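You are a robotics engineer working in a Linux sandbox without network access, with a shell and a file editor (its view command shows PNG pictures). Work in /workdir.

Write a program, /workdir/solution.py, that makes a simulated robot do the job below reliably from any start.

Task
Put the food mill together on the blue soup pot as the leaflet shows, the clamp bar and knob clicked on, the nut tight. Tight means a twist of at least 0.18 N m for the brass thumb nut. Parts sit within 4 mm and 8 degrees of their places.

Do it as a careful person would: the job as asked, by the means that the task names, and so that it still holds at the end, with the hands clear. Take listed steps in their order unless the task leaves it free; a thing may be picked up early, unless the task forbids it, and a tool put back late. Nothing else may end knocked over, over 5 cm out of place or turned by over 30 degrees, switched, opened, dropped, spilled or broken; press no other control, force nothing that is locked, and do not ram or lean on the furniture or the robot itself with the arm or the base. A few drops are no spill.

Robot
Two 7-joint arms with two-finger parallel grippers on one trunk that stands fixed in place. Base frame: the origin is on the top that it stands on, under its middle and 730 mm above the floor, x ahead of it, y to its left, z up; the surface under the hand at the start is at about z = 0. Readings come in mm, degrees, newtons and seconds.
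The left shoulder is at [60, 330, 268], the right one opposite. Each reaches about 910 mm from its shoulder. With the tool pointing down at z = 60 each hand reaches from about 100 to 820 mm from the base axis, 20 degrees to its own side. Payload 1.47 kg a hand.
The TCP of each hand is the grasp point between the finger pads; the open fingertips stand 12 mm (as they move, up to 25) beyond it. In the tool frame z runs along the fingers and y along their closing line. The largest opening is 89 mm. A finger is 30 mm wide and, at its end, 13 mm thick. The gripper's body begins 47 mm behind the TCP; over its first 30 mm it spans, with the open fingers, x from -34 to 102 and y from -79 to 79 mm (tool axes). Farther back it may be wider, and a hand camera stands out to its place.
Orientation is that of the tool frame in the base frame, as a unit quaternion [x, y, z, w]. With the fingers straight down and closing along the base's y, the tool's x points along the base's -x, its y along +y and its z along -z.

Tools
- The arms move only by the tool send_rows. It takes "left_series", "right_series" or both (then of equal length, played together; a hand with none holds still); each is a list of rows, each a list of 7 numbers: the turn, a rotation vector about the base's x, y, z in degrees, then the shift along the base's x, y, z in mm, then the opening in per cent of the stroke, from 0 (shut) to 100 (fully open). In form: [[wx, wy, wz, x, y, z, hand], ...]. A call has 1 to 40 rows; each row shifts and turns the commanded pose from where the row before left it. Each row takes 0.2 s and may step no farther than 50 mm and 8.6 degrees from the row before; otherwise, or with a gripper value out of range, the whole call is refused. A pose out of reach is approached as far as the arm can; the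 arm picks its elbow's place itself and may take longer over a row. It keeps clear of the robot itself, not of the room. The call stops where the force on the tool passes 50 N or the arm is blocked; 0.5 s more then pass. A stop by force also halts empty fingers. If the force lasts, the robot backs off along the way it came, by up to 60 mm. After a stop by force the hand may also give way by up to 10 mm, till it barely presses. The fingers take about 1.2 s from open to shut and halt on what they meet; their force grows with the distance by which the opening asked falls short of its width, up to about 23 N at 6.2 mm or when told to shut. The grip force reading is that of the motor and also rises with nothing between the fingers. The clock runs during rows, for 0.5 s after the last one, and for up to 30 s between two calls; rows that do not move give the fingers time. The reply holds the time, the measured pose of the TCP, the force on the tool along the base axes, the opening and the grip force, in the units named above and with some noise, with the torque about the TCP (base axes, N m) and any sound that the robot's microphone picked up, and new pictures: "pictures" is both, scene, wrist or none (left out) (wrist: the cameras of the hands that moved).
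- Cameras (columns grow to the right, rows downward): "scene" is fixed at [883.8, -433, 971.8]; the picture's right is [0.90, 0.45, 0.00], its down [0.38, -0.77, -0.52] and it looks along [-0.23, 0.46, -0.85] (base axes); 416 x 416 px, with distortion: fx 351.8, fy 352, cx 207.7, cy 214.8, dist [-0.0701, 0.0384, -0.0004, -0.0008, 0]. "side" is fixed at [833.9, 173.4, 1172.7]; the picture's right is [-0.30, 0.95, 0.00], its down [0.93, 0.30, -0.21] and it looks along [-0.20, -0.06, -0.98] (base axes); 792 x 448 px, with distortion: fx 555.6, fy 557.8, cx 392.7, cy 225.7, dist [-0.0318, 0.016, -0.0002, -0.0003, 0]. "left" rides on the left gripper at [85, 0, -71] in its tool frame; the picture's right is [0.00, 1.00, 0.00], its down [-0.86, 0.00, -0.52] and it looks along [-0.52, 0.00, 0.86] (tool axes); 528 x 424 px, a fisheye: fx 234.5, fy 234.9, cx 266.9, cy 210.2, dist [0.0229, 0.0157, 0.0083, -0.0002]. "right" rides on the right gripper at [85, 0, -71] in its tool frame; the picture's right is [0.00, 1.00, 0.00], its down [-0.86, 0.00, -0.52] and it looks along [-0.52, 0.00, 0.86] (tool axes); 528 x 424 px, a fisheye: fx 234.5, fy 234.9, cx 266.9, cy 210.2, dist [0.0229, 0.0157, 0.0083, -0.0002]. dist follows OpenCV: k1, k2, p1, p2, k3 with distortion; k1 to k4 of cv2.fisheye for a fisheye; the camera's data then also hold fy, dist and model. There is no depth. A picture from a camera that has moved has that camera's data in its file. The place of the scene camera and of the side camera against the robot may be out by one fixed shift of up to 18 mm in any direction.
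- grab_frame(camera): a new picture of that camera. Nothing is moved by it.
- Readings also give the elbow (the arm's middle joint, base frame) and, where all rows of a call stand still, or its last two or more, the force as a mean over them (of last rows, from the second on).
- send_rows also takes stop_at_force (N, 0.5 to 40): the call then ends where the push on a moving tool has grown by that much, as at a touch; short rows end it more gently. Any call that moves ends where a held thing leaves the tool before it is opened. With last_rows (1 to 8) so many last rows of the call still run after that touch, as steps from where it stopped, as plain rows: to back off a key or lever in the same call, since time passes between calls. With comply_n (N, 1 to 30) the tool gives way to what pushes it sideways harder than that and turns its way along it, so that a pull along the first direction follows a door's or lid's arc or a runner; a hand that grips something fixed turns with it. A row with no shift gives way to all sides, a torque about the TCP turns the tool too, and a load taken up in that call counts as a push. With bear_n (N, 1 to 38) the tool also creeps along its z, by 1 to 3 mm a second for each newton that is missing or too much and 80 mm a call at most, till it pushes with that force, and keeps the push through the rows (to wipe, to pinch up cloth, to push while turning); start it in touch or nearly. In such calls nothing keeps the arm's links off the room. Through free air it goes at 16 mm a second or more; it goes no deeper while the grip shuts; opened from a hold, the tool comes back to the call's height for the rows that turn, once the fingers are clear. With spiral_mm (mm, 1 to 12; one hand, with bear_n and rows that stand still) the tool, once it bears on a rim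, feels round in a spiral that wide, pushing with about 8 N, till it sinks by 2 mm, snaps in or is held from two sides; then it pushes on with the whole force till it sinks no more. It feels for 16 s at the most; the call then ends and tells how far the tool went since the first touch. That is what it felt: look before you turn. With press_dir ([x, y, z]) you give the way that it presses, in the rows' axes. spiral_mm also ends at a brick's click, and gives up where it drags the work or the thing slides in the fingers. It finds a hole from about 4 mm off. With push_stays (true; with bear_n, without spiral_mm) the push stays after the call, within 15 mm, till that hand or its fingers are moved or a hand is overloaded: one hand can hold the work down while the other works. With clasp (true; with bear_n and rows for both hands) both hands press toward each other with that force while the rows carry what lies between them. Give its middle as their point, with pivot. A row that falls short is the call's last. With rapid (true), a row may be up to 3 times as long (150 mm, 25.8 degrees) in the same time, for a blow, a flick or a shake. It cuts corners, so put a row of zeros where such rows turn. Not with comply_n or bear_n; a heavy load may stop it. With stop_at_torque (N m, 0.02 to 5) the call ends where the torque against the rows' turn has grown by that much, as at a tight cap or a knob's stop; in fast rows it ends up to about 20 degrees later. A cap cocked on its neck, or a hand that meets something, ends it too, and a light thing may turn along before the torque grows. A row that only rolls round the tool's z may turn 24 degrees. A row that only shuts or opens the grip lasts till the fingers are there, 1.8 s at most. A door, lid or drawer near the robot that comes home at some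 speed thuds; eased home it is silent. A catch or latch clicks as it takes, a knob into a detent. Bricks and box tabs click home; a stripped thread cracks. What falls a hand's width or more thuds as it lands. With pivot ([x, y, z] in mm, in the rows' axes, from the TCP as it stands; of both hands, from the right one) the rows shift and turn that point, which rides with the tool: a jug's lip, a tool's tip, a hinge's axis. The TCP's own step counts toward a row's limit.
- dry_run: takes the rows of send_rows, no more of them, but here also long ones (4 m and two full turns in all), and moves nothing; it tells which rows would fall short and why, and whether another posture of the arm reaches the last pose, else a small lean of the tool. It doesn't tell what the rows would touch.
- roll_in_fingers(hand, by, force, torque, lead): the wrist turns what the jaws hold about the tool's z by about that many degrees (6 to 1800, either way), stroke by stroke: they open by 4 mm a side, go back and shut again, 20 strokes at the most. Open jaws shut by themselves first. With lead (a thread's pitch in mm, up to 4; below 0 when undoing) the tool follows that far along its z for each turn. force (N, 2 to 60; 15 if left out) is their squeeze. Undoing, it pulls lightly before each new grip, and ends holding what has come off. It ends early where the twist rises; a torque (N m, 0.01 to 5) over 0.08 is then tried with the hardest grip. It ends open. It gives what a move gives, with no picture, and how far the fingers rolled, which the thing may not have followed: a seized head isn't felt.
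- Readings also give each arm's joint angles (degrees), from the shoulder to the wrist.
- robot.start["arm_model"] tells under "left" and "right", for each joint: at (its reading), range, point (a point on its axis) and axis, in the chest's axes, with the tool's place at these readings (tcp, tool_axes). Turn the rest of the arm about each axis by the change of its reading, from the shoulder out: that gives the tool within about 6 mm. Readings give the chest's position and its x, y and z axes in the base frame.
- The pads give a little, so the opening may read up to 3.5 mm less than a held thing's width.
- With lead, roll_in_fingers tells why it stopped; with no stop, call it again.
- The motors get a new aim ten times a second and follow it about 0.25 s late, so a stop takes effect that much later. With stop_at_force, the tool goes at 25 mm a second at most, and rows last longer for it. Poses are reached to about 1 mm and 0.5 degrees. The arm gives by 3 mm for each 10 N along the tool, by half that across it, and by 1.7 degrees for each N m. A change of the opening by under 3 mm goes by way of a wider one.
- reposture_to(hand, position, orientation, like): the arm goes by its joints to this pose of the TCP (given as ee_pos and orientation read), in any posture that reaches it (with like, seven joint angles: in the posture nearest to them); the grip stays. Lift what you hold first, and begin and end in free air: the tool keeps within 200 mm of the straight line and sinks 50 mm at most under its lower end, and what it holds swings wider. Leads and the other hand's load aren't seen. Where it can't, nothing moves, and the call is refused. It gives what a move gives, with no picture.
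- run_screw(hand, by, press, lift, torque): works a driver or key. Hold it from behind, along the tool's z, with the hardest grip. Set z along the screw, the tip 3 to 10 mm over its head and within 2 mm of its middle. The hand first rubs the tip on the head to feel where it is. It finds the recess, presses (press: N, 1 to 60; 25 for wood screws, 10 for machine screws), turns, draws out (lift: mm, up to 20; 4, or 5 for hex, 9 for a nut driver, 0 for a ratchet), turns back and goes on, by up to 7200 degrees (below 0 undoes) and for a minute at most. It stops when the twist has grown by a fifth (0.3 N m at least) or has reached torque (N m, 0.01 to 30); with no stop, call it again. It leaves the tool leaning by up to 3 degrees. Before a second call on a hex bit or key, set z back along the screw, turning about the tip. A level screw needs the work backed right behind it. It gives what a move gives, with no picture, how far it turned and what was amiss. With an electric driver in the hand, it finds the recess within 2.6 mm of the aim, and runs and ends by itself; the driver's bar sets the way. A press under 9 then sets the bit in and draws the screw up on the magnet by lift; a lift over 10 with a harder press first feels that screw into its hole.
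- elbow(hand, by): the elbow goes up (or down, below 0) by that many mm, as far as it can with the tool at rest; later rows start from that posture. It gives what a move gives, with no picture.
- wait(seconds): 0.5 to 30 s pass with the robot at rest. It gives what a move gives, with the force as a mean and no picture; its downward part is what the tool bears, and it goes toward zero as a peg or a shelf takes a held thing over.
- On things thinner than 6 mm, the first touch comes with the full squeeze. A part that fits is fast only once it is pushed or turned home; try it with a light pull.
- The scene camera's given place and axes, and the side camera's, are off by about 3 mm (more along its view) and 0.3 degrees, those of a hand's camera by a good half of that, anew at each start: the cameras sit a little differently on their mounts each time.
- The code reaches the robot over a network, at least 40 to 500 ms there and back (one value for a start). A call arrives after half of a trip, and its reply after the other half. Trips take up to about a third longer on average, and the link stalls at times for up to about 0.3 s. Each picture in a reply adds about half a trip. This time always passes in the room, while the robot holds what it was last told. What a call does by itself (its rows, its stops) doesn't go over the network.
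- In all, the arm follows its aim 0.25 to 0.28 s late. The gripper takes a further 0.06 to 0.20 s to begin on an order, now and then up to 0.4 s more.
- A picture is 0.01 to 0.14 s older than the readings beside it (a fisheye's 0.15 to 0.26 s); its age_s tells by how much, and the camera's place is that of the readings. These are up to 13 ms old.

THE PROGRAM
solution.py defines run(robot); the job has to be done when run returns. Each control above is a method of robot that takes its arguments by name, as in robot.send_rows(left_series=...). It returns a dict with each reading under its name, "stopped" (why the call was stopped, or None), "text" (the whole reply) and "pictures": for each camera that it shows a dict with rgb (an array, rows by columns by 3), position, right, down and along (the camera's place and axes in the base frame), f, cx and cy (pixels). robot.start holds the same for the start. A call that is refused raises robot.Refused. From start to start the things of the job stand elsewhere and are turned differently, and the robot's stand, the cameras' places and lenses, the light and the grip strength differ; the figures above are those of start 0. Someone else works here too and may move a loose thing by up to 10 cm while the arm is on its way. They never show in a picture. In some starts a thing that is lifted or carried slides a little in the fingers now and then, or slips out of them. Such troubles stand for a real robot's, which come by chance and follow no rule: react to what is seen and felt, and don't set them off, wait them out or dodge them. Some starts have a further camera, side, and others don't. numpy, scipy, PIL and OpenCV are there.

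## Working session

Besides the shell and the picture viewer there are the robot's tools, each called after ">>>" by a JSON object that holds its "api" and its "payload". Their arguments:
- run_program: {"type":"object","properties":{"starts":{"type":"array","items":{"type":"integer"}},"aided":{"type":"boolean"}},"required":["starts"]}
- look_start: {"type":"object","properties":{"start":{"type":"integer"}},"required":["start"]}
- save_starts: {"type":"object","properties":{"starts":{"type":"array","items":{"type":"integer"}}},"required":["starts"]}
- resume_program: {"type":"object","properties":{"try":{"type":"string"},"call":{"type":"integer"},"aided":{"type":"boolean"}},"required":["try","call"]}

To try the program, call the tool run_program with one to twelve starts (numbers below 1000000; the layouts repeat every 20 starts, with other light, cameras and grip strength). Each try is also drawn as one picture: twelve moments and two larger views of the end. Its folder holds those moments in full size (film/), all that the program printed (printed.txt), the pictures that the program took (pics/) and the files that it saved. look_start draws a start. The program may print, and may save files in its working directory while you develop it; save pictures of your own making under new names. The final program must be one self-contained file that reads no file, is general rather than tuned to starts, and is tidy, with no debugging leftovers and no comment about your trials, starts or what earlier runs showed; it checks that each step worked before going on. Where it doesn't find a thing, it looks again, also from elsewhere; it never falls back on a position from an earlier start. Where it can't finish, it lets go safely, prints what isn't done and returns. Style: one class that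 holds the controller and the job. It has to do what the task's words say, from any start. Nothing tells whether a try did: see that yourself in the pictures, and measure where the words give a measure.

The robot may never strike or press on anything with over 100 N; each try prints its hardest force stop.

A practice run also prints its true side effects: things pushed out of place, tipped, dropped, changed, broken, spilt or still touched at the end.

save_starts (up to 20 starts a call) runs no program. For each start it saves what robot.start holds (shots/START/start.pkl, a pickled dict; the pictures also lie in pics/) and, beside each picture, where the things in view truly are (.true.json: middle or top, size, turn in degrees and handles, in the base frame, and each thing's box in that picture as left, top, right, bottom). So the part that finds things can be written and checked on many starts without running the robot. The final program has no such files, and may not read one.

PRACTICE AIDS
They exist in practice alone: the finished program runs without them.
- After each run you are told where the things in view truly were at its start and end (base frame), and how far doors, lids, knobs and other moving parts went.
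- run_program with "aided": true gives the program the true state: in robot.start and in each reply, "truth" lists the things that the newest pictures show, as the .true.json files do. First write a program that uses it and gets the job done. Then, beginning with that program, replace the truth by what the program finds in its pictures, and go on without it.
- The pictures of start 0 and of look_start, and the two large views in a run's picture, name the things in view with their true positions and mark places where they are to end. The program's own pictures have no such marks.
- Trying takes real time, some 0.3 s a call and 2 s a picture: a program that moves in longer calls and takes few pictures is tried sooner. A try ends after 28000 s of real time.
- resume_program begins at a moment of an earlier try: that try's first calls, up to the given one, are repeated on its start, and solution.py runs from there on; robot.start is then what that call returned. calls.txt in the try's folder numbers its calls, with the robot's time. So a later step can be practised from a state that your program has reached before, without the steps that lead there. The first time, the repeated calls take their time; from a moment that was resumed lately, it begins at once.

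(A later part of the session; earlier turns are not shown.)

```bash
cd /workdir && ls -la . src runs && cat mk.sh && cat src/a_geometry.py
```

```text
.:
total 120
drwxr-xr-x  8 agent agent  4096 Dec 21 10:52 .
drwxr-xr-x 22 root  root   4096 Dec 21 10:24 ..
-rw-r--r--  1 agent agent   816 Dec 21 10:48 cal.pkl
-rw-r--r--  1 agent agent   672 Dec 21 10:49 cal2.pkl
-rw-r--r--  1 agent agent   672 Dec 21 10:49 cal3.pkl
-rw-r--r--  1 agent agent  2177 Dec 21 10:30 cam.py
-rw-r--r--  1 agent agent  6133 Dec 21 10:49 dev.py
-rw-r--r--  1 agent agent  2895 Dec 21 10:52 exp.py
-rw-r--r--  1 agent agent  2460 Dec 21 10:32 lib0.py
-rw-r--r--  1 agent agent  4194 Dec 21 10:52 lib1.py
-rw-r--r--  1 agent agent    83 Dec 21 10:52 mk.sh
drwxr-xr-x  2 agent agent  4096 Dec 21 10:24 pics
drwxr-xr-x  9 agent agent  4096 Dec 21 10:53 runs
-rw-r--r--  1 agent agent  1256 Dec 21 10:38 sheet.py
drwxr-xr-x 22 agent agent  4096 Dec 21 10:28 shots
-rw-r--r--  1 agent agent 24192 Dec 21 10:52 solution.py
drwxr-xr-x  2 agent agent  4096 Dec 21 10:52 src
drwxr-xr-x  3 agent agent  4096 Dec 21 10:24 start0
-rw-r--r--  1 agent agent  1577 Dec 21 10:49 t1.py
-rw-r--r--  1 agent agent   876 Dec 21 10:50 t2.py
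-rw-r--r--  1 agent agent  1854 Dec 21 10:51 t3.py
-rw-r--r--  1 agent agent  3344 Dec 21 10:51 t4.py
drwxr-xr-x  2 agent agent  4096 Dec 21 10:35 v

runs:
total 36
drwxr-xr-x 9 agent agent 4096 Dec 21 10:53 .
drwxr-xr-x 8 agent agent 4096 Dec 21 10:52 ..
drwxr-xr-x 4 agent agent 4096 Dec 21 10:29 002_start0
drwxr-xr-x 4 agent agent 4096 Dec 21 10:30 003_start0
drwxr-xr-x 4 agent agent 4096 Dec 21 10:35 004_start8
drwxr-xr-x 4 agent agent 4096 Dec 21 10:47 005_start0
drwxr-xr-x 4 agent agent 4096 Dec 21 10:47 005_start20
drwxr-xr-x 4 agent agent 4096 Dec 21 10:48 005_start40
drwxr-xr-x 4 agent agent 4096 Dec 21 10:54 006_start8

src:
total 32
drwxr-xr-x 2 agent agent 4096 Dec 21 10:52 .
drwxr-xr-x 8 agent agent 4096 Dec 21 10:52 ..
-rw-r--r-- 1 agent agent 8831 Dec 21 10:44 a_geometry.py
-rw-r--r-- 1 agent agent 3057 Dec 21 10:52 b_models.py
-rw-r--r-- 1 agent agent 5215 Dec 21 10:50 c_vision.py
cat src/a_geometry.py src/b_models.py src/c_vision.py lib1.py exp.py > solution.py
"""Put the food mill together on the blue soup pot.

Lengths are in mm and angles in degrees. A pose is a 4 x 4 matrix. Every part has a small solid
model, whose pose is found by fitting the model's edges to the hand cameras' pictures.
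"""
import itertools
import math
from types import SimpleNamespace

import cv2
import numpy as np
from scipy.spatial.transform import Rotation

# ---------------------------------------------------------------------------------------- poses

X, Y, Z = np.eye(3)


def unit(v):
    return v / (np.linalg.norm(v, axis=-1, keepdims=True) + 1e-12)


def shift(x=0.0, y=0.0, z=0.0):
    pose = np.eye(4)
    pose[:3, 3] = x, y, z
    return pose


def turn(vector):
    """The pose that turns by a rotation vector."""
    pose = np.eye(4)
    pose[:3, :3] = cv2.Rodrigues(np.radians(np.asarray(vector, float)))[0]
    return pose


def inverse(pose):
    return np.linalg.inv(pose)


def carry(pose, points):
    return np.asarray(points, float) @ pose[:3, :3].T + pose[:3, 3]


def rotation_of(pose):
    return Rotation.from_matrix(pose[:3, :3]).as_rotvec(degrees=True)


def placed(pose, position):
    """The same orientation at another position."""
    pose = pose.copy()
    pose[:3, 3] = position
    return pose


def heading(vector):
    return math.degrees(math.atan2(vector[1], vector[0]))


def wrap(angle, period=360.0):
    return (angle + period / 2) % period - period / 2


def angle_between(a, b):
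    return math.degrees(math.acos(np.clip(unit(a) @ unit(b), -1, 1)))


def tilt_of(pose):
    return angle_between(pose[:3, 2], Z)


def swing(a, b):
    """The shortest turn from direction a to direction b."""
    axis = np.cross(a, b)
    if np.linalg.norm(axis) < 1e-9:
        axis = np.cross(a, X if abs(a[0]) < 0.9 else Y)
    return turn(unit(axis) * angle_between(a, b))


def yaw_of(pose):
    return heading((swing(pose[:3, 2], Z) @ pose)[:3, 0])


def level(position, yaw=0.0):
    return placed(turn(Z * yaw), position)


def apart(a, b):
    return float(np.linalg.norm(a[:3, 3] - b[:3, 3]))


# --------------------------------------------------------------------------------------- solids


def lathe(profile, x=0.0, lying=False):
    """A solid of revolution from an anticlockwise (r, z) outline, about z at x, or lying along x."""
    frame = shift(z=x) @ turn(Y * 90) if lying else shift(x)
    start = np.array(profile, float)
    end = np.roll(start, -1, axis=0)
    normal = unit((end - start) @ np.array([[0.0, -1.0], [1.0, 0.0]]))
    return SimpleNamespace(frame=frame, back=inverse(frame), start=start, end=end, normal=normal)


def rod(radius, bottom, top, x=0.0):
    return lathe([(0, bottom), (radius, bottom), (radius, top), (0, top)], x)


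def tube(bore, radius, bottom, top):
    return lathe([(bore, bottom), (radius, bottom), (radius, top), (bore, top)])


def box(xs, ys, zs):
    return np.array([xs, ys, zs], float).T


def solid(lathes=(), boxes=(), lines=(), step=1.5):
    """A model: solids of revolution, boxes, and further edges given as polylines."""
    segments = [(a, b) for line in lines for a, b in zip(line[:-1], line[1:])]
    for low, high in boxes:
        corners = [np.where(pick, high, low) for pick in itertools.product((0, 1), repeat=3)]
        segments += [(a, b) for a, b in itertools.combinations(corners, 2) if np.sum(a != b) == 1]
    points, tangents = [np.zeros((0, 3))], [np.zeros((0, 3))]
    for a, b in segments:
        a, b = np.array(a, float), np.array(b, float)
        points.append(between(a, b, step))
        tangents.append(np.tile(unit(b - a), (len(points[-1]), 1)))
    model = SimpleNamespace(lathes=list(lathes), boxes=list(boxes), step=step,
                            points=np.vstack(points), tangents=np.vstack(tangents))
    model.skin = surface(model, 2.5 * step)
    model.middle = (model.skin.min(axis=0) + model.skin.max(axis=0)) / 2
    return model


def between(a, b, step):
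    count = max(1, round(np.linalg.norm(b - a) / step))
    return a + (b - a) * ((np.arange(count) + 0.5) / count)[:, None]


def ring(radius, z, step):
    """Points and tangents of a circle about the z axis."""
    angle = np.linspace(0, 2 * np.pi, max(8, round(2 * np.pi * radius / step)), endpoint=False)
    cos, sin = np.cos(angle), np.sin(angle)
    return np.c_[radius * cos, radius * sin, z + 0 * cos], np.c_[-sin, cos, 0 * cos]


def lathe_edges(body, eye, step):
    """The creases and outlines of a solid of revolution as seen from eye."""
    eye = carry(body.back, eye)
    reach, bearing = math.hypot(eye[0], eye[1]) + 1e-9, math.atan2(eye[1], eye[0])
    points, tangents = [], []
    for i, ((r0, z0), (r1, z1), normal) in enumerate(zip(body.start, body.end, body.normal)):
        if r0 > 0:
            circle, along = ring(r0, z0, step)
            before = body.normal[i - 1]
            if before @ normal > 0.8:
                sight = np.c_[circle[:, :2] @ eye[:2] / r0 - r0, eye[2] - circle[:, 2]]
                outline = (sight @ before) * (sight @ normal) < 0
                circle, along = circle[outline], along[outline]
            points.append(circle)
            tangents.append(along)
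        if normal[0] > 1e-6:
            cos = (r0 + normal[1] / normal[0] * (z0 - eye[2])) / reach
            for angle in (bearing - math.acos(cos), bearing + math.acos(cos)) if abs(cos) < 1 else ():
                out = np.array([math.cos(angle), math.sin(angle), 0.0])
                a, b = out * (r0 + 0.02) + Z * z0, out * (r1 + 0.02) + Z * z1
                points.append(between(a, b, step))
                tangents.append(np.tile(unit(b - a), (len(points[-1]), 1)))
    return carry(body.frame, np.vstack(points)), np.vstack(tangents) @ body.frame[:3, :3].T


def hidden(model, points, eye):
    """Which of the points the model hides from eye (all in the model's frame)."""
    result = np.zeros(len(points), bool)
    length = np.linalg.norm(eye - points, axis=1, keepdims=True)
    with np.errstate(all="ignore"):
        for low, high in model.boxes:
            way = (eye - points) / length
            t0, t1 = (low + 0.02 - points) / way, (high - 0.02 - points) / way
            enter = np.maximum(np.minimum(t0, t1).max(axis=1), 0)
            result |= np.minimum(np.maximum(t0, t1).min(axis=1), length[:, 0]) > enter + 0.3
        for body in model.lathes:
            p = carry(body.back, points)
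            way = (carry(body.back, eye) - p) / length
            (r0, z0), (r1, z1) = body.start.T, body.end.T
            z1 = np.where(z1 == z0, z0 + 1e-3, z1)
            slope = (r1 - r0) / (z1 - z0)
            r, dr = r0 + slope * (p[:, 2:] - z0), slope * way[:, 2:]
            a = (way[:, :2] ** 2).sum(axis=1, keepdims=True) - dr * dr
            b = (p[:, :2] * way[:, :2]).sum(axis=1, keepdims=True) - r * dr
            c = (p[:, :2] ** 2).sum(axis=1, keepdims=True) - r * r
            root = np.sqrt(b * b - a * c)
            for t in ((-b - root) / a, (-b + root) / a):
                share = (p[:, 2:] + t * way[:, 2:] - z0) / (z1 - z0)
                result |= ((t > 0.5) & (t < length) & (share > 0) & (share < 1) & (r0 + r1 > 0)).any(axis=1)
    return result


def visible_edges(model, eye):
    parts = [(model.points, model.tangents)] + [lathe_edges(body, eye, model.step) for body in model.lathes]
    points, tangents = np.vstack([p for p, _ in parts]), np.vstack([t for _, t in parts])
    seen = ~hidden(model, points, eye)
    return points[seen], tangents[seen]


def distance(model, points):
    """The distance of points from the model's surface, below zero inside a box."""
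    result = np.full(len(points), np.inf)
    for low, high in model.boxes:
        out = np.maximum(low - points, points - high)
        result = np.minimum(result, np.linalg.norm(np.maximum(out, 0), axis=1) + np.minimum(out.max(axis=1), 0))
    for body in model.lathes:
        p = carry(body.back, points)
        flat = np.c_[np.hypot(p[:, 0], p[:, 1]), p[:, 2]][:, None] - body.start
        edge = body.end - body.start
        share = np.clip((flat * edge).sum(axis=2) / (edge * edge).sum(axis=1), 0, 1)
        result = np.minimum(result, np.linalg.norm(flat - share[..., None] * edge, axis=2).min(axis=1))
    return result


def surface(model, step):
    """Points spread over the model's surface."""
    points = [model.points[::max(1, round(step / model.step))]]
    for low, high in model.boxes:
        axes = [np.linspace(a, b, 2 + int((b - a) / step)) for a, b in zip(low, high)]
        grid = np.stack(np.meshgrid(*axes), axis=-1).reshape(-1, 3)
        points.append(grid[((grid == low) | (grid == high)).any(axis=1)])
    for body in model.lathes:
        for a, b in zip(body.start, body.end):
            points += [carry(body.frame, ring(r, z, step)[0]) for r, z in [a, *between(a, b, step)] if r > 0]
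    return np.vstack(points)
```

```bash
cd /workdir && cat src/b_models.py src/c_vision.py
```

```text
# --------------------------------------------------------------------------------------- models


def blade_edge():
    """The edge of the paddle's blade, which rises anticlockwise from the paddle's x axis."""
    rim = [(54 * math.cos(a), 54 * math.sin(a), 2 + 3.4 * a) for a in np.radians(np.linspace(0, 330.5, 121))]
    return [(13, 0, 2), *rim, (11.3, -6.4, 21.6)]


def fingertip(gap):
    """How far the fingertips stand beyond the TCP at this opening."""
    return math.sqrt(55.3 ** 2 - (gap / 2 - 9) ** 2) - 30.2


def finger_outline():
    """Edges of the open fingers, in the tool's frame."""
    y, z = 44.6, fingertip(88.85)
    lines = [[(-12, y, z), (12, y, z)], [(-15.1, y, z - 3), (-15.1, y, z - 28)],
             [(15.2, y + 6.8, z - 2), (15.2, y + 6.8, z - 10)], [(15.2, y + 2.5, z - 1.1), (15.2, y + 5.8, z - 1.1)]]
    return solid(lines=[np.array(line) * (1, side, 1) for line in lines for side in (1, -1)], step=0.7)


def finger_boxes(gap, margin=0.0):
    y, z = gap / 2, fingertip(gap)
    half = [box((-15, 15), (y, y + 7), (z - 44, z)), box((-15, 15), (y + 7, y + 14), (z - 44, z - 13)),
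            box((-19, 19), (y + 1, y + 24), (-47, z - 40))]
    return [np.sort(b * (1, side, 1), axis=0) + np.array([[-margin], [margin]]) for b in half for side in (1, -1)]


SHAFT = [rod(6.25, 31, 88), lathe([(0, 101.3), (3, 101.3), (3, 111.2), (1.7, 112.7), (0, 112.7)])]
SQUARE = box((-3.8, 3.8), (-3.8, 3.8), (88, 101.3))
MODELS = {
    "pot": solid([lathe([(0, 0), (70.1, 0), (70.6, 88.8), (66.9, 88.4), (66.8, 5.5), (0, 5.5)])], step=3),
    "hopper": solid([lathe([(52.7, 0), (62, 0), (67, 19), (77.9, 19), (77.9, 21.5), (69.5, 21.5), (84.6, 68.6),
                            (82.6, 70.8), (61.2, 2), (52.7, 2)]),
                     lathe([(0, 96), (7.5, 96), (9.5, 112), (9.5, 158), (5.5, 166), (0, 166)], 47.5, lying=True)],
                    [box((80, 96), (-8, 8), (46, 50))], step=3),
    "disc": solid([rod(58.4, 0, 3), lathe([(0, 3), (5.8, 3), (5.8, 23), (4, 25.7), (0, 25.7)])], step=2),
    "paddle": solid([rod(13, 10, 31), *SHAFT], [SQUARE], [blade_edge()]),
    "spring": solid([tube(7.4, 9.4, 1, 29)], step=1),
    "bar": solid([tube(7.5, 13.7, 9.5, 30.3)],
                 [box(sorted((9 * side, 90 * side)), (-10.7, 10.7), (10, 15.6)) for side in (1, -1)]
                 + [box(sorted((87 * side, 90 * side)), (-10.2, 10.2), (0, 10)) for side in (1, -1)]),
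    "crank": solid([lathe([(0, 3.5), (3.9, 3.5), (3.9, 28.2), (2.6, 29.7), (0, 29.7)], 62)],
                   [box((-11, 4.5), (4.5, 11), (0, 13.8)), box((4.5, 11), (-4.5, 11), (0, 13.8)),
                    box((-4.5, 11), (-11, -4.5), (0, 13.8)), box((-11, -4.5), (-11, 4.5), (0, 13.8)),
                    box((11, 71.6), (-8, 8), (0, 3.5))], step=1),
    "nut": solid([lathe([(3.15, 0), (13.2, 0), (13.2, 14.9), (12.7, 15.6), (3.15, 15.6)])], step=1),
    "knob": solid([lathe([(0, 0), (9, 0), (12.1, 10.6), (12.9, 22.3), (11.9, 33.1), (5.3, 37.7), (0, 38)])], step=1),
}
MOUNT = shift(85.15, 0, -70.25) @ turn(Y * -31.125) @ turn(Z * 90)


# --------------------------------------------------------------------------------------- vision

CHANNELS = np.array([[1 / 3, 1 / 3, 1 / 3], [1.2, -1.2, 0], [0.8, 0.8, -1.6]], np.float32)


def make_view(picture, camera, covers=()):
    """A picture with its camera's pose, its gradients, and the posed solids in front of it."""
    rgb = picture["rgb"].astype(np.float32)
    smooth = cv2.GaussianBlur(rgb, (0, 0), 0.6) @ CHANNELS.T
    scale = 1 / (cv2.GaussianBlur(smooth[..., 0], (0, 0), 2.0) + 40)[..., None]
    slopes = [cv2.Scharr(smooth, cv2.CV_32F, *order) * scale / 32 for order in ((1, 0), (0, 1))]
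    return SimpleNamespace(rgb=rgb, slopes=slopes, camera=camera, covers=list(covers), k=picture["dist"],
                           focal=np.array([picture["f"], picture["fy"]]),
                           centre=np.array([picture["cx"], picture["cy"]]) - 0.5)


def project(view, points):
    """The pixels of points in a fisheye view."""
    p = (points - view.camera[:3, 3]) @ view.camera[:3, :3]
    radius = np.hypot(p[..., 0], p[..., 1]) + 1e-9
    angle = np.arctan2(radius, p[..., 2])
    square, k = angle * angle, view.k
    bent = angle * (1 + square * (k[0] + square * (k[1] + square * (k[2] + square * k[3]))))
    return p[..., :2] * (bent / radius)[..., None] * view.focal + view.centre


def sample(image, pixels):
    """The image's values at an array of pixels with two or three dimensions."""
    flat = pixels.reshape(len(pixels), -1, 2).astype(np.float32)
    values = cv2.remap(image, flat, None, cv2.INTER_LINEAR)
    return values.reshape(pixels.shape[:-1] + image.shape[2:])


def in_sight(view, points, others=()):
    pixels = project(view, points)
    seen = (np.linalg.norm(pixels - view.centre, axis=1) < 258) & (pixels[:, 1] > 4) & (pixels[:, 1] < 335)
    for model, pose in [*view.covers, *others]:
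        back = inverse(pose)
        seen[seen] = ~hidden(model, carry(back, points[seen]), carry(back, view.camera[:3, 3]))
    return seen


def edge_evidence(model, pose, view, reach, others):
    """For each visible edge point: how it moves with the pose, and the edges found across it."""
    points, tangents = visible_edges(model, carry(inverse(pose), view.camera[:3, 3]))
    seen = in_sight(view, carry(pose, points), others)
    points, tangents = points[seen], tangents[seen]
    offsets = np.arange(-2 * reach - 1, 2 * reach + 1.5) / 2
    if not len(points):
        return None
    pixels = project(view, carry(pose, points))
    by_axis = np.stack([project(view, carry(pose, points + 0.1 * axis)) - pixels for axis in (X, Y, Z)], 1) * 10
    along = np.einsum("na,nap->np", tangents, by_axis)
    share = np.minimum(np.linalg.norm(along, axis=1) * model.step / 2, 1)
    along = unit(along)
    across = along @ np.array([[0.0, 1.0], [-1.0, 0.0]])
    motion = np.einsum("nap,np->na", by_axis, across)
    jacobian = np.c_[motion, np.cross(points - model.middle, motion) * np.pi / 180]
    probes = pixels[:, None] + offsets[:, None] * across[:, None]
    gx, gy = (sample(slope, probes) for slope in view.slopes)
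    square = ((gx * across[:, :1, None] + gy * across[:, 1:, None]) ** 2).sum(axis=2)
    strength = np.sqrt(square) * (square / ((gx * gx + gy * gy).sum(axis=2) + 1e-12)) ** 2
    left, here, right = np.sqrt(square[:, :-2]), np.sqrt(square[:, 1:-1]), np.sqrt(square[:, 2:])
    peak = (here > left) & (here >= right)
    places = offsets[1:-1] + peak * 0.25 * (right - left) / np.maximum(2 * here - left - right, 1e-9)
    strength = strength[:, 1:-1] ** 1.5
    return jacobian, places, peak * strength / (strength + 0.025 ** 1.5), share


def nudged(model, pose, change):
    """The pose after a shift and a turn about the model's middle, both in the model's axes."""
    return pose @ shift(*(model.middle + change[:3])) @ turn(change[3:]) @ shift(*-model.middle)


def fit_edges(model, pose, views, spread, reaches=(8, 4, 2), others=()):
    """Fit a pose to the views' edges. spread: how far it may be off along and about its own axes.

    Gives the pose and the share of the model's edges that the pictures bear out.
    """
    prior = np.diag(1 / np.square(spread))
    total, score = np.zeros(6), 0.0
    for reach in reaches:
        found = [e for e in (edge_evidence(model, pose, view, reach, others) for view in views) if e]
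        if not found:
            return pose, 0.0
        jacobian, places, strength, share = (np.concatenate(item) for item in zip(*found))
        change = np.zeros(6)
        for width in np.geomspace(reach / 2, max(reach / 5, 0.6), 8):
            belief = strength * np.exp(-0.5 * ((places - (jacobian @ change)[:, None]) / width) ** 2)
            mass = belief.sum(axis=1) + 1e-9
            weighted = jacobian.T * (share * mass / (mass + 0.25)) / (6 * width ** 2 + 2)
            change = np.linalg.solve(weighted @ jacobian + prior,
                                     weighted @ ((belief * places).sum(axis=1) / mass) - prior @ total)
        near = strength * np.exp(-0.5 * ((places - (jacobian @ change)[:, None]) / 0.8) ** 2)
        score = float(near.max(axis=1) @ share / (share.sum() + 5))
        pose, total = nudged(model, pose, change), total + change
    return pose, score
```

```bash
cd /workdir && cat lib1.py exp.py dev.py; cat runs/006_start8/printed.txt | tail -40
```

```text
import pickle
DOWN=turn(Y*180)
class B:
    def __init__(s,robot):
        s.r=robot; s.last=robot.start; s.aim={h:s.tool(h) for h in('left','right')}; s.op={h:min(100,s.last[h+'_finger_gap']/.89) for h in s.aim}
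    def tool(s,h):
        T=np.eye(4); T[:3,:3]=Rotation.from_quat(s.last[h+'_orientation']).as_matrix(); T[:3,3]=s.last[h+'_ee_pos']; return T
    def send(s,h,rows,**kw):
        for i in range(0,len(rows),40):
            s.last=s.r.send_rows(**{h+'_series':rows[i:i+40]},**kw)
            if s.last['stopped'] or 'bear_n' in kw or 'comply_n' in kw:
                s.aim[h]=s.tool(h); break
        for l in s.last['text'].split('\n'):
            if not any(l.startswith(k) for k in('time_s','left_','right_','chest')) and 'allow a turn' not in l and 'so far' not in l: print('   !',l)
        return s.last
    def go(s,h,T,op=None,step=45,astep=8,still=0,**kw):
        if op is not None: s.op[h]=op
        d=T[:3,3]-s.aim[h][:3,3]; w=rotation_of(T@inverse(s.aim[h]))
        n=max(1,int(math.ceil(max(np.linalg.norm(d)/step,np.linalg.norm(w)/astep))))
        s.aim[h]=T.copy()
        return s.send(h,[[*map(float,w/n),*map(float,d/n),s.op[h]]]*n+[[0,0,0,0,0,0,s.op[h]]]*still,**kw)
    def rel(s,h,d,**kw): return s.go(h,shift(*d)@s.aim[h],**kw)
    def exact(s,h,T,**kw):
        s.go(h,T,still=2,**kw); s.aim[h]=s.tool(h); s.go(h,T,still=2); s.aim[h]=s.tool(h)
    def grip(s,h,op):
        s.op[h]=op; return s.send(h,[[0,0,0,0,0,0,op]])
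    def shot(s,h,name):
        r=s.send(h,[[0,0,0,0,0,0,s.op[h]]]*2,pictures='wrist')
        pic=dict(r['pictures'][h]); pic['tool']=s.tool(h); pic['gap']=r[h+'_finger_gap']; pic['hand']=h; pic['truth']=r.get('truth')
        pickle.dump(pic,open(name+'.pkl','wb')); return pic
    def yaw(s,h):
        T=s.aim[h]; p=T[:3,3]; y=yaw_of(T@DOWN); j=s.last[h+'_joint angles'][6]
        az=math.degrees(math.atan2(p[1]-(330 if h=='left' else -330),p[0]-60))
        est= az+180+j if h=='left' else az-180-j
        return y+360*round((est-y)/360)
    def fly(s,h,p,yaw,pitch=0,op=None,safe=200,step=45):
        p0=s.aim[h][:3,3]; y0=s.yaw(h); z=max(safe,p[2])
        if p0[2]<z-5: s.go(h,placed(s.aim[h],[p0[0],p0[1],z]),step=step)
        p0=s.aim[h][:3,3]; n=int(abs(yaw-y0)//150)+1
        for i in range(1,n+1):
            s.go(h,level(p0+(np.array([p[0],p[1],z])-p0)*i/n,y0+(yaw-y0)*i/n)@DOWN,op,step=step)
        s.go(h,level(p,yaw)@turn(Y*pitch)@DOWN,step=step)
    def truth(s): return {t['name'].split()[-1]:t for t in (s.last.get('truth') or s.r.start['truth'])}
    def st(s,h,tag=''):
        l=s.last; print(tag,h,l['time_s'],l[h+'_ee_pos'],'F',l[h+'_wrist_force'],'T',l[h+'_ft_torque'],'gap',l[h+'_finger_gap'],l[h+'_gripper_force'])
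    mount={}
    def view(s,h,name):
        p=s.shot(h,name); s.aim[h]=s.tool(h)
        if h not in s.mount:
            v=make_view(p,MOUNT); T,sc=fit_edges(finger_outline(),np.eye(4),[v],[3,3,3,.1,.1,.15],(10,4,2,2)); s.mount[h]=inverse(T)@MOUNT
        p['mount']=s.mount[h]; pickle.dump(p,open(name+'.pkl','wb'))
        return make_view(p,p['tool']@s.mount[h],[(solid(boxes=finger_boxes(p['gap'],1),step=50),p['tool'])])
    def tpose(s,nm):
        t=s.truth()[{'crank':'arm'}.get(nm,nm)]; T=level([*t['centre'][:2],t['foot_top_z'][0]],t['yaw'])
        return T@shift({'hopper':-40.5,'crank':-30.5}.get(nm,0))
    def fit(s,nm,T,vs,spread=(3,3,3,2,2,3),others=(),tag=''):
        m=MODELS[nm] if isinstance(nm,str) else nm
        T1,sc=fit_edges(m,T,vs,spread,(8,4,2,2),others); print('  fit',tag,nm if isinstance(nm,str) else '',desc(T1),round(sc,2),'rel',(inverse(T)@T1)[:3,3],rotation_of(inverse(T)@T1)); return T1
    def to(s,h,T,op=None,safe=200,step=30):
        y=yaw_of(T@DOWN)%360-(360 if h=='right' else 0)
        s.fly(h,[T[0,3],T[1,3],max(safe,T[2,3])],y,op=op,safe=safe,step=step); s.go(h,placed(T,s.aim[h][:3,3]),astep=6); s.go(h,T,step=step)
    def carry_to(s,h,T,safe,step=20):
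        A=s.aim[h]; s.go(h,placed(A,[A[0,3],A[1,3],safe]),step=step); s.go(h,placed(T,[T[0,3],T[1,3],safe]),step=step,astep=5); s.go(h,T,step=step)
def desc(T): return f"{T[:3,3]} yaw {yaw_of(T):.1f} tilt {tilt_of(T):.1f}"
np.set_printoptions(precision=2,suppress=True)
def run(robot):
    b=B(robot); R,Lf='right','left'
    H=b.tpose('hopper'); P=b.tpose('pot'); D=b.tpose('disc'); Pa=b.tpose('paddle')
    b.view(Lf,'l0'); b.view(R,'r0')
    b.fly(Lf,[400,480,330],90,safe=330)
    G=turn(Z*-90)@shift(82,0,65)@turn(Y*18)@turn(Z*90)@DOWN   # rim grasp
    G=G@turn(Z*180) if abs(wrap(yaw_of(H@G@DOWN)))<30 else G
    print('yaw',yaw_of(H@G@DOWN))
    b.to(R,H@G@shift(z=-70)); v=b.view(R,'h0'); H=b.fit('hopper',H,[v])
    b.go(R,H@G@shift(z=-50),op=40); b.go(R,H@G,step=15,still=2); b.st(R,'before'); b.grip(R,0); b.st(R,'shut')
    b.rel(R,[0,0,110],step=15,still=4); b.st(R,'lifted')
    v=b.view(R,'h1'); Hh=b.fit('hopper',b.tool(R)@inverse(G),[v]); G1=inverse(Hh)@b.tool(R)
    goal=level([P[0,3],P[1,3],72],-90)
    b.go(R,shift(z=40)@goal@G1,step=20,astep=4); v=b.view(R,'h2'); Hh=b.fit('hopper',b.tool(R)@inverse(G1),[v]); G1=inverse(Hh)@b.tool(R)
    P=b.fit('pot',P,[v],(3,3,.3,.01,.01,.01),[(MODELS['hopper'],Hh)])
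    b.go(R,shift(z=25)@goal@G1,step=10); b.rel(R,[0,0,-35],step=2,stop_at_force=5); b.st(R,'down'); print(desc(b.tool(R)@inverse(G1)))
    b.grip(R,40); b.go(R,b.aim[R]@shift(z=-60),step=15); b.grip(R,100); v=b.view(R,'h3'); H=b.fit('hopper',goal,[v])
    b.fly(R,[350,-480,330],-90,safe=260)
    # disc
    G=shift(z=29.5)@turn(Z*(180-yaw_of(D)))@DOWN
    b.to(Lf,D@G@shift(z=-50)); v=b.view(Lf,'d0'); D=b.fit('disc',D,[v],(3,3,.5,.1,.1,.1))
    b.go(Lf,D@G@shift(z=-30),op=35); b.go(Lf,D@G,step=10,still=2); b.st(Lf,'before'); b.grip(Lf,0); b.st(Lf,'shut')
    goal=level(H[:3,3]+[0,0,2],yaw_of(D))
    b.carry_to(Lf,shift(z=80)@goal@G,200); v=b.view(Lf,'d1'); b.st(Lf,'over'); Dh=b.fit('disc',b.tool(Lf)@inverse(G),[v]); G1=inverse(Dh)@b.tool(Lf)
    b.grip(Lf,0)
    b.go(Lf,shift(z=15)@goal@G1,step=10,stop_at_force=5); b.st(Lf,'15'); b.rel(Lf,[0,0,-25],step=2,stop_at_force=4); b.st(Lf,'down'); print(desc(b.tool(Lf)@inverse(G1)))
    b.grip(Lf,30); b.rel(Lf,[0,0,100],step=20); b.grip(Lf,100); v=b.view(Lf,'d2'); D=b.fit('disc',goal,[v],others=[(MODELS['hopper'],H)]); H=b.fit('hopper',H,[v])
    # paddle
    G=shift(z=88)@turn(Z*45)@DOWN
    b.to(Lf,Pa@G@shift(z=-50),safe=220); v=b.view(Lf,'p0'); Pa=b.fit('paddle',Pa,[v],(3,3,1,1,1,3))
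    b.go(Lf,Pa@G@shift(z=-50),op=35); b.go(Lf,Pa@G,step=10,still=2); b.st(Lf,'before'); b.grip(Lf,0); b.st(Lf,'shut')
    goal=level(D[:3,3]+[0,0,3],yaw_of(H)-90)
    b.carry_to(Lf,shift(z=45)@goal@G,260); v=b.view(Lf,'p1'); b.st(Lf,'over'); Ph=b.fit('paddle',b.tool(Lf)@inverse(G),[v]); G1=inverse(Ph)@b.tool(Lf)
    b.go(Lf,shift(z=30)@goal@G1,step=10,stop_at_force=5); b.st(Lf,'30'); b.rel(Lf,[0,0,-40],step=2,stop_at_force=4); b.st(Lf,'down'); print(desc(b.tool(Lf)@inverse(G1)))
    b.grip(Lf,50); b.rel(Lf,[0,0,70],step=20); b.grip(Lf,100); v=b.view(Lf,'p2'); Pa=b.fit('paddle',goal,[v],others=[(MODELS['hopper'],H)]); H=b.fit('hopper',H,[v])
    b.fly(Lf,[400,480,330],90,safe=260)
import glob,pickle,json,sys,time
import numpy as np
np.set_printoptions(precision=2,suppress=True,linewidth=170)
for _f in sorted(glob.glob('/workdir/src/*.py')): exec(compile(open(_f).read(),_f,'exec'))
def L(run,n): return pickle.load(open(f'/workdir/runs/{run}/{n}.pkl','rb'))
def campose(p):
    T=np.eye(4); M=np.array([p['right'],p['down'],p['along']]).T; u,_,vt=np.linalg.svd(M); T[:3,:3]=u@vt; T[:3,3]=p['position']; return T
def sheet(ims,cols,out='/workdir/v/a.png'):
    ims=[np.clip(i,0,255).astype(np.uint8) for i in ims]
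    ims=[np.repeat(i[...,None],3,2) if i.ndim==2 else i for i in ims]
    while len(ims)%cols: ims.append(np.zeros_like(ims[0]))
    cv2.imwrite(out,np.vstack([np.hstack(ims[i:i+cols]) for i in range(0,len(ims),cols)])[...,::-1])
def overlay(view,items,n=400,others=(),pad=8,label=None,dots=True):
    px=[]
    for m,pose in items:
        p,_=visible_edges(m,carry(inverse(pose),view.camera[:3,3])); p=carry(pose,p)
        px.append(project(view,p[in_sight(view,p,others)]))
    allp=px[0] if len(px[0]) else project(view,carry(items[0][1],items[0][0].skin))
    lo,hi=allp.min(0),allp.max(0); c=(lo+hi)/2; h=(hi-lo).max()/2+pad; s=n/(2*h)
    M=np.array([[s,0,-(c[0]-h)*s],[0,s,-(c[1]-h)*s]])
    im=np.clip(cv2.warpAffine(view.rgb,M,(n,n),flags=cv2.INTER_CUBIC),0,255).astype(np.uint8)
    for q,col in zip(px,[(0,255,0),(0,255,255),(255,0,255)]*5):
        for u in (q-(c-h))*s if dots else []: cv2.circle(im,(int(u[0]*16),int(u[1]*16)),14,col,-1,cv2.LINE_AA,4)
    if label: cv2.putText(im,label,(4,16),0,0.5,(255,255,0),1)
    return im
def desc(T): return f"{T[:3,3]} yaw {yaw_of(T):.1f} tilt {tilt_of(T):.1f}"
def nominal():
    M=np.eye(4); a=math.radians(31.125)
    M[:3,:3]=np.array([[0,1,0],[-math.cos(a),0,-math.sin(a)],[-math.sin(a),0,math.cos(a)]]).T; M[:3,3]=[85.15,0,-70.25]; return M
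def pert(M,x): return placed(turn(x[3:6])@M,M[:3,3]+x[:3])
def joint(views,setup,x,sig,reaches=(8,4,2,2)):
    """setup(x)-> list of (model,pose,view index,camera pose). generic GN"""
    x=np.array(x,float); x0=x.copy(); prior=np.diag(1/np.square(sig))
    for reach in reaches:
        base=setup(x); alt=[setup(x+0.01*e) for e in np.eye(len(x))]; F=[]
        for k,(m,T,i,C) in enumerate(base):
            views[i].camera=C; e=edge_evidence(m,T,views[i],reach,())
            if not e: continue
            rel=inverse(C)@T@shift(*m.middle); D=[]
            for a in alt:
                d=inverse(rel)@inverse(a[k][3])@a[k][1]@shift(*m.middle); D.append(np.r_[d[:3,3],rotation_of(d)]/0.01)
            F.append((e[0]@np.array(D).T,*e[1:]))
        J,pl,st,sh=(np.concatenate(i) for i in zip(*F)); ch=np.zeros(len(x))
        for w in np.geomspace(reach/2,max(reach/5,.6),8):
            be=st*np.exp(-.5*((pl-(J@ch)[:,None])/w)**2); ma=be.sum(1)+1e-9
            W=J.T*(sh*ma/(ma+.25))/(6*w*w+2); ch=np.linalg.solve(W@J+prior,W@((be*pl).sum(1)/ma)-prior@(x-x0))
        x+=ch
    sc=(st*np.exp(-.5*((pl-(J@ch)[:,None])/.8)**2)).max(1)@sh/sh.sum()
    return x,sc,np.sqrt(np.diag(np.linalg.inv(W@J+prior)))
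def hough(views,T,rr,zz,res=0.25,arc=(0,360),per=False):
    rs=np.arange(*rr,res); zs=np.arange(*zz,res)[::-1]; ang=np.radians(np.linspace(*arc,72,endpoint=False)); out=[]
    R_,Z_=np.meshgrid(rs,zs)
    for v in views:
        acc=np.zeros(R_.shape)
        for a in ang:
            P=np.stack([R_*np.cos(a),R_*np.sin(a),Z_],-1); u=project(v,carry(T,P)); t=unit(project(v,carry(T,P+.1*np.array([-np.sin(a),np.cos(a),0])))-u)
            gx,gy=(sample(s,u) for s in v.slopes); g=np.linalg.norm(-gx*t[...,1:]+gy*t[...,:1],axis=-1); gt=np.linalg.norm(gx*t[...,:1]+gy*t[...,1:],axis=-1)
            acc+=np.clip(np.minimum(g,.12)-gt,0,None)
        out.append(acc/len(ang))
    im=np.mean(out,0); return im,rs,zs
def showh(im,rs,zs,s=8,step=5):
    k=s*(rs[1]-rs[0]); o=cv2.applyColorMap(np.clip(cv2.resize(im,None,fx=k,fy=k,interpolation=cv2.INTER_CUBIC)/im.max()*255,0,255).astype(np.uint8),cv2.COLORMAP_INFERNO)[...,::-1].copy()
    for r in range(int(np.ceil(rs[0]/step))*step,int(rs[-1])+1,step): cv2.putText(o,str(r),(int((r-rs[0])*s),10),0,.35,(0,255,0)); o[::3,int((r-rs[0])*s)]=90
    for z in range(int(np.ceil(zs[-1]/step))*step,int(zs[0])+1,step): cv2.putText(o,str(z),(0,int((zs[0]-z)*s)),0,.35,(0,255,0)); o[int((zs[0]-z)*s),::3]=90
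    return o
def peaks(im,rs,zs,n=8):
    m=(im==cv2.dilate(im,np.ones((7,7)))); i,j=np.nonzero(m); o=np.argsort(-im[i,j])[:n]
    return [(round(rs[j[k]],2),round(zs[i[k]],2),round(im[i[k],j[k]],3)) for k in o]
from scipy.spatial import cKDTree
def alledges(m,eye): return np.vstack([m.points]+[lathe_edges(b,eye,m.step)[0] for b in m.lathes])
def joint(views,setup,x,sig,reaches=(8,4,2,2),others=()):
    x=np.array(x,float); x0=x.copy(); prior=np.diag(1/np.square(sig))
    for reach in reaches:
        base=setup(x); alt=[setup(x+0.05*e) for e in np.eye(len(x))]; F=[]
        for k,(m,T,i,C) in enumerate(base):
            v=views[i]; v.camera=C; e=edge_evidence(m,T,v,reach,others)
            if not e: continue
            eye=carry(inverse(T),C[:3,3]); P,_=visible_edges(m,eye); P=P[in_sight(v,carry(T,P),others)]
            rel=inverse(C)@T; D=[]
            for a in alt:
                m2=a[k][0]; Q=P
                if m2 is not m:
                    A=alledges(m2,eye); Q=A[cKDTree(A).query(P)[1]]
                    Q=np.where(np.linalg.norm(Q-P,axis=1,keepdims=True)>0.3,P,Q)
                D.append(((carry(inverse(rel)@inverse(a[k][3])@a[k][1],Q)-P)*e[0][:,:3]).sum(1)/0.05)
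            F.append((np.array(D).T,*e[1:]))
        J,pl,st,sh=(np.concatenate(i) for i in zip(*F)); ch=np.zeros(len(x))
        for w in np.geomspace(reach/2,max(reach/5,.6),8):
            be=st*np.exp(-.5*((pl-(J@ch)[:,None])/w)**2); ma=be.sum(1)+1e-9
            W=J.T*(sh*ma/(ma+.25))/(6*w*w+2); ch=np.linalg.solve(W@J+prior,W@((be*pl).sum(1)/ma)-prior@(x-x0))
        x+=ch
    sc=(st*np.exp(-.5*((pl-(J@ch)[:,None])/.8)**2)).max(1)@sh/sh.sum()
    return x,sc,np.sqrt(np.diag(np.linalg.inv(W@J+prior)))
import functools
def cached(f):
    g=functools.lru_cache(None)(lambda t:f(*t)); return lambda x:g(tuple(np.round(x,5)))
yaw -89.0
  fit  hopper [ 472.12 -243.46    9.74] yaw -89.2 tilt 0.3 0.63 rel [-0.05 -0.17  0.74] [ 0.15  0.25 -0.17]
before right 19.5 [388.1, -243.3, 74.7] F [0.4, 0.0, 0.1] T [-0.01, -0.01, 0.07] gap 35.4 0.0
shut right 21.3 [389.3, -243.1, 78.2] F [1.6, -1.6, 2.2] T [0.05, -0.69, -0.08] gap 6.1 27.2
lifted right 24.5 [388.9, -245.6, 185.0] F [0.6, 0.6, -3.2] T [0.1, 0.24, 0.01] gap 5.7 27.4
  fit  hopper [ 467.88 -243.75  116.72] yaw -88.2 tilt 1.8 0.32 rel [-0.1  -3.08 -3.29] [-1.87 -0.68  0.91]
  fit  hopper [453.52  90.38 108.66] yaw -89.5 tilt 2.4 0.49 rel [ 0.65 -2.58 -4.98] [-2.43  0.7   0.48]
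  fit  pot [456.62  92.56  -0.19] yaw -172.0 tilt 0.0 0.7 rel [-0.56  0.52 -0.19] [-0. -0. -0.]
   ! stopped in row 17 (right hand): the force on the tool changed by as much as was asked; the commanded pose now lies on the row's line, as far along as the tool got
down right 37.0 [374.3, 97.3, 136.8] F [-0.2, 0.1, -1.5] T [0.05, 0.13, 0.01] gap 5.7 27.3
[456.08  95.01  69.97] yaw -89.9 tilt 0.3
  fit  hopper [455.47  95.13  70.38] yaw -90.2 tilt 0.3 0.59 rel [-2.13 -0.53 -1.62] [ 0.34  0.06 -0.24]
  fit  disc [438.02 267.4    7.96] yaw 8.0 tilt 0.0 0.77 rel [-0.92  0.53 -1.04] [-0.01 -0.02 -0.  ]
before left 61.2 [435.2, 266.4, 38.1] F [0.3, 0.2, 0.0] T [0.0, 0.04, -0.01] gap 30.8 0.0
shut left 62.8 [435.2, 266.4, 38.2] F [-0.4, 0.0, -0.4] T [-0.03, 0.0, -0.01] gap 12.1 27.4
over left 70.2 [451.1, 93.1, 184.8] F [-0.2, 0.5, -1.0] T [-0.01, -0.01, 0.0] gap 11.6 28.0
  fit  disc [453.8   93.17 153.93] yaw 8.0 tilt 0.4 0.74 rel [ 2.71 -0.5  -1.36] [-0.07  0.14  0.  ]
15 left 74.8 [451.8, 96.9, 118.7] F [-0.8, -0.1, -0.8] T [-0.01, 0.01, -0.02] gap 11.6 27.3
   ! stopped in row 10 (left hand): the force on the tool changed by as much as was asked; the commanded pose now lies on the row's line, as far along as the tool got
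down left 77.7 [452.8, 96.8, 103.3] F [-0.1, 0.2, 0.3] T [0.03, -0.03, 0.0] gap 11.6 28.2
[455.62  96.69  72.44] yaw 8.0 tilt 0.1
  fit  disc [455.61  96.16  71.42] yaw 8.0 tilt 0.3 0.76 rel [ 0.28  1.   -0.96] [ 0.07 -0.29  0.  ]
  fit  hopper [456.46  95.48  70.66] yaw -90.0 tilt 0.9 0.56 rel [-0.35  1.    0.28] [ 0.59 -0.01  0.26]
  fit  paddle [535.7  484.57   8.23] yaw 81.8 tilt 0.1 0.69 rel [ 0.52  0.37 -0.77] [ 0.06 -0.13 -0.19]
before left 97.5 [534.5, 483.9, 95.8] F [-0.7, 0.4, -0.3] T [0.02, -0.01, 0.0] gap 30.7 0.0
shut left 99.1 [534.6, 484.0, 95.9] F [0.3, 0.1, 0.3] T [0.02, -0.04, 0.0] gap 12.3 27.9
over left 109.1 [455.5, 96.6, 206.6] F [0.0, 0.6, -1.7] T [0.0, 0.03, 0.01] gap 12.3 28.1
  fit  paddle [455.53  96.99 115.16] yaw 179.9 tilt 0.2 0.65 rel [-0.17 -0.05 -3.44] [ 0.11 -0.05 -0.15]
30 left 110.5 [454.7, 95.8, 196.2] F [0.5, 0.4, -1.5] T [-0.02, 0.02, -0.03] gap 12.3 28.0
   ! stopped in row 18 (left hand): the force on the tool changed by as much as was asked; the commanded pose now lies on the row's line, as far along as the tool got
down left 114.9 [455.2, 95.4, 167.4] F [0.1, -0.5, -1.0] T [0.0, 0.03, -0.02] gap 12.3 28.2
[455.68  95.18  75.96] yaw 179.8 tilt 0.3
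  fit  paddle [456.21  95.42  75.24] yaw -179.7 tilt 0.2 0.63 rel [-0.6   0.74  0.81] [-0.1   0.13  0.29]
  fit  hopper [456.64  96.1   71.17] yaw -89.8 tilt 1.5 0.47 rel [-0.62  0.18  0.5 ] [0.45 0.46 0.2 ]
```

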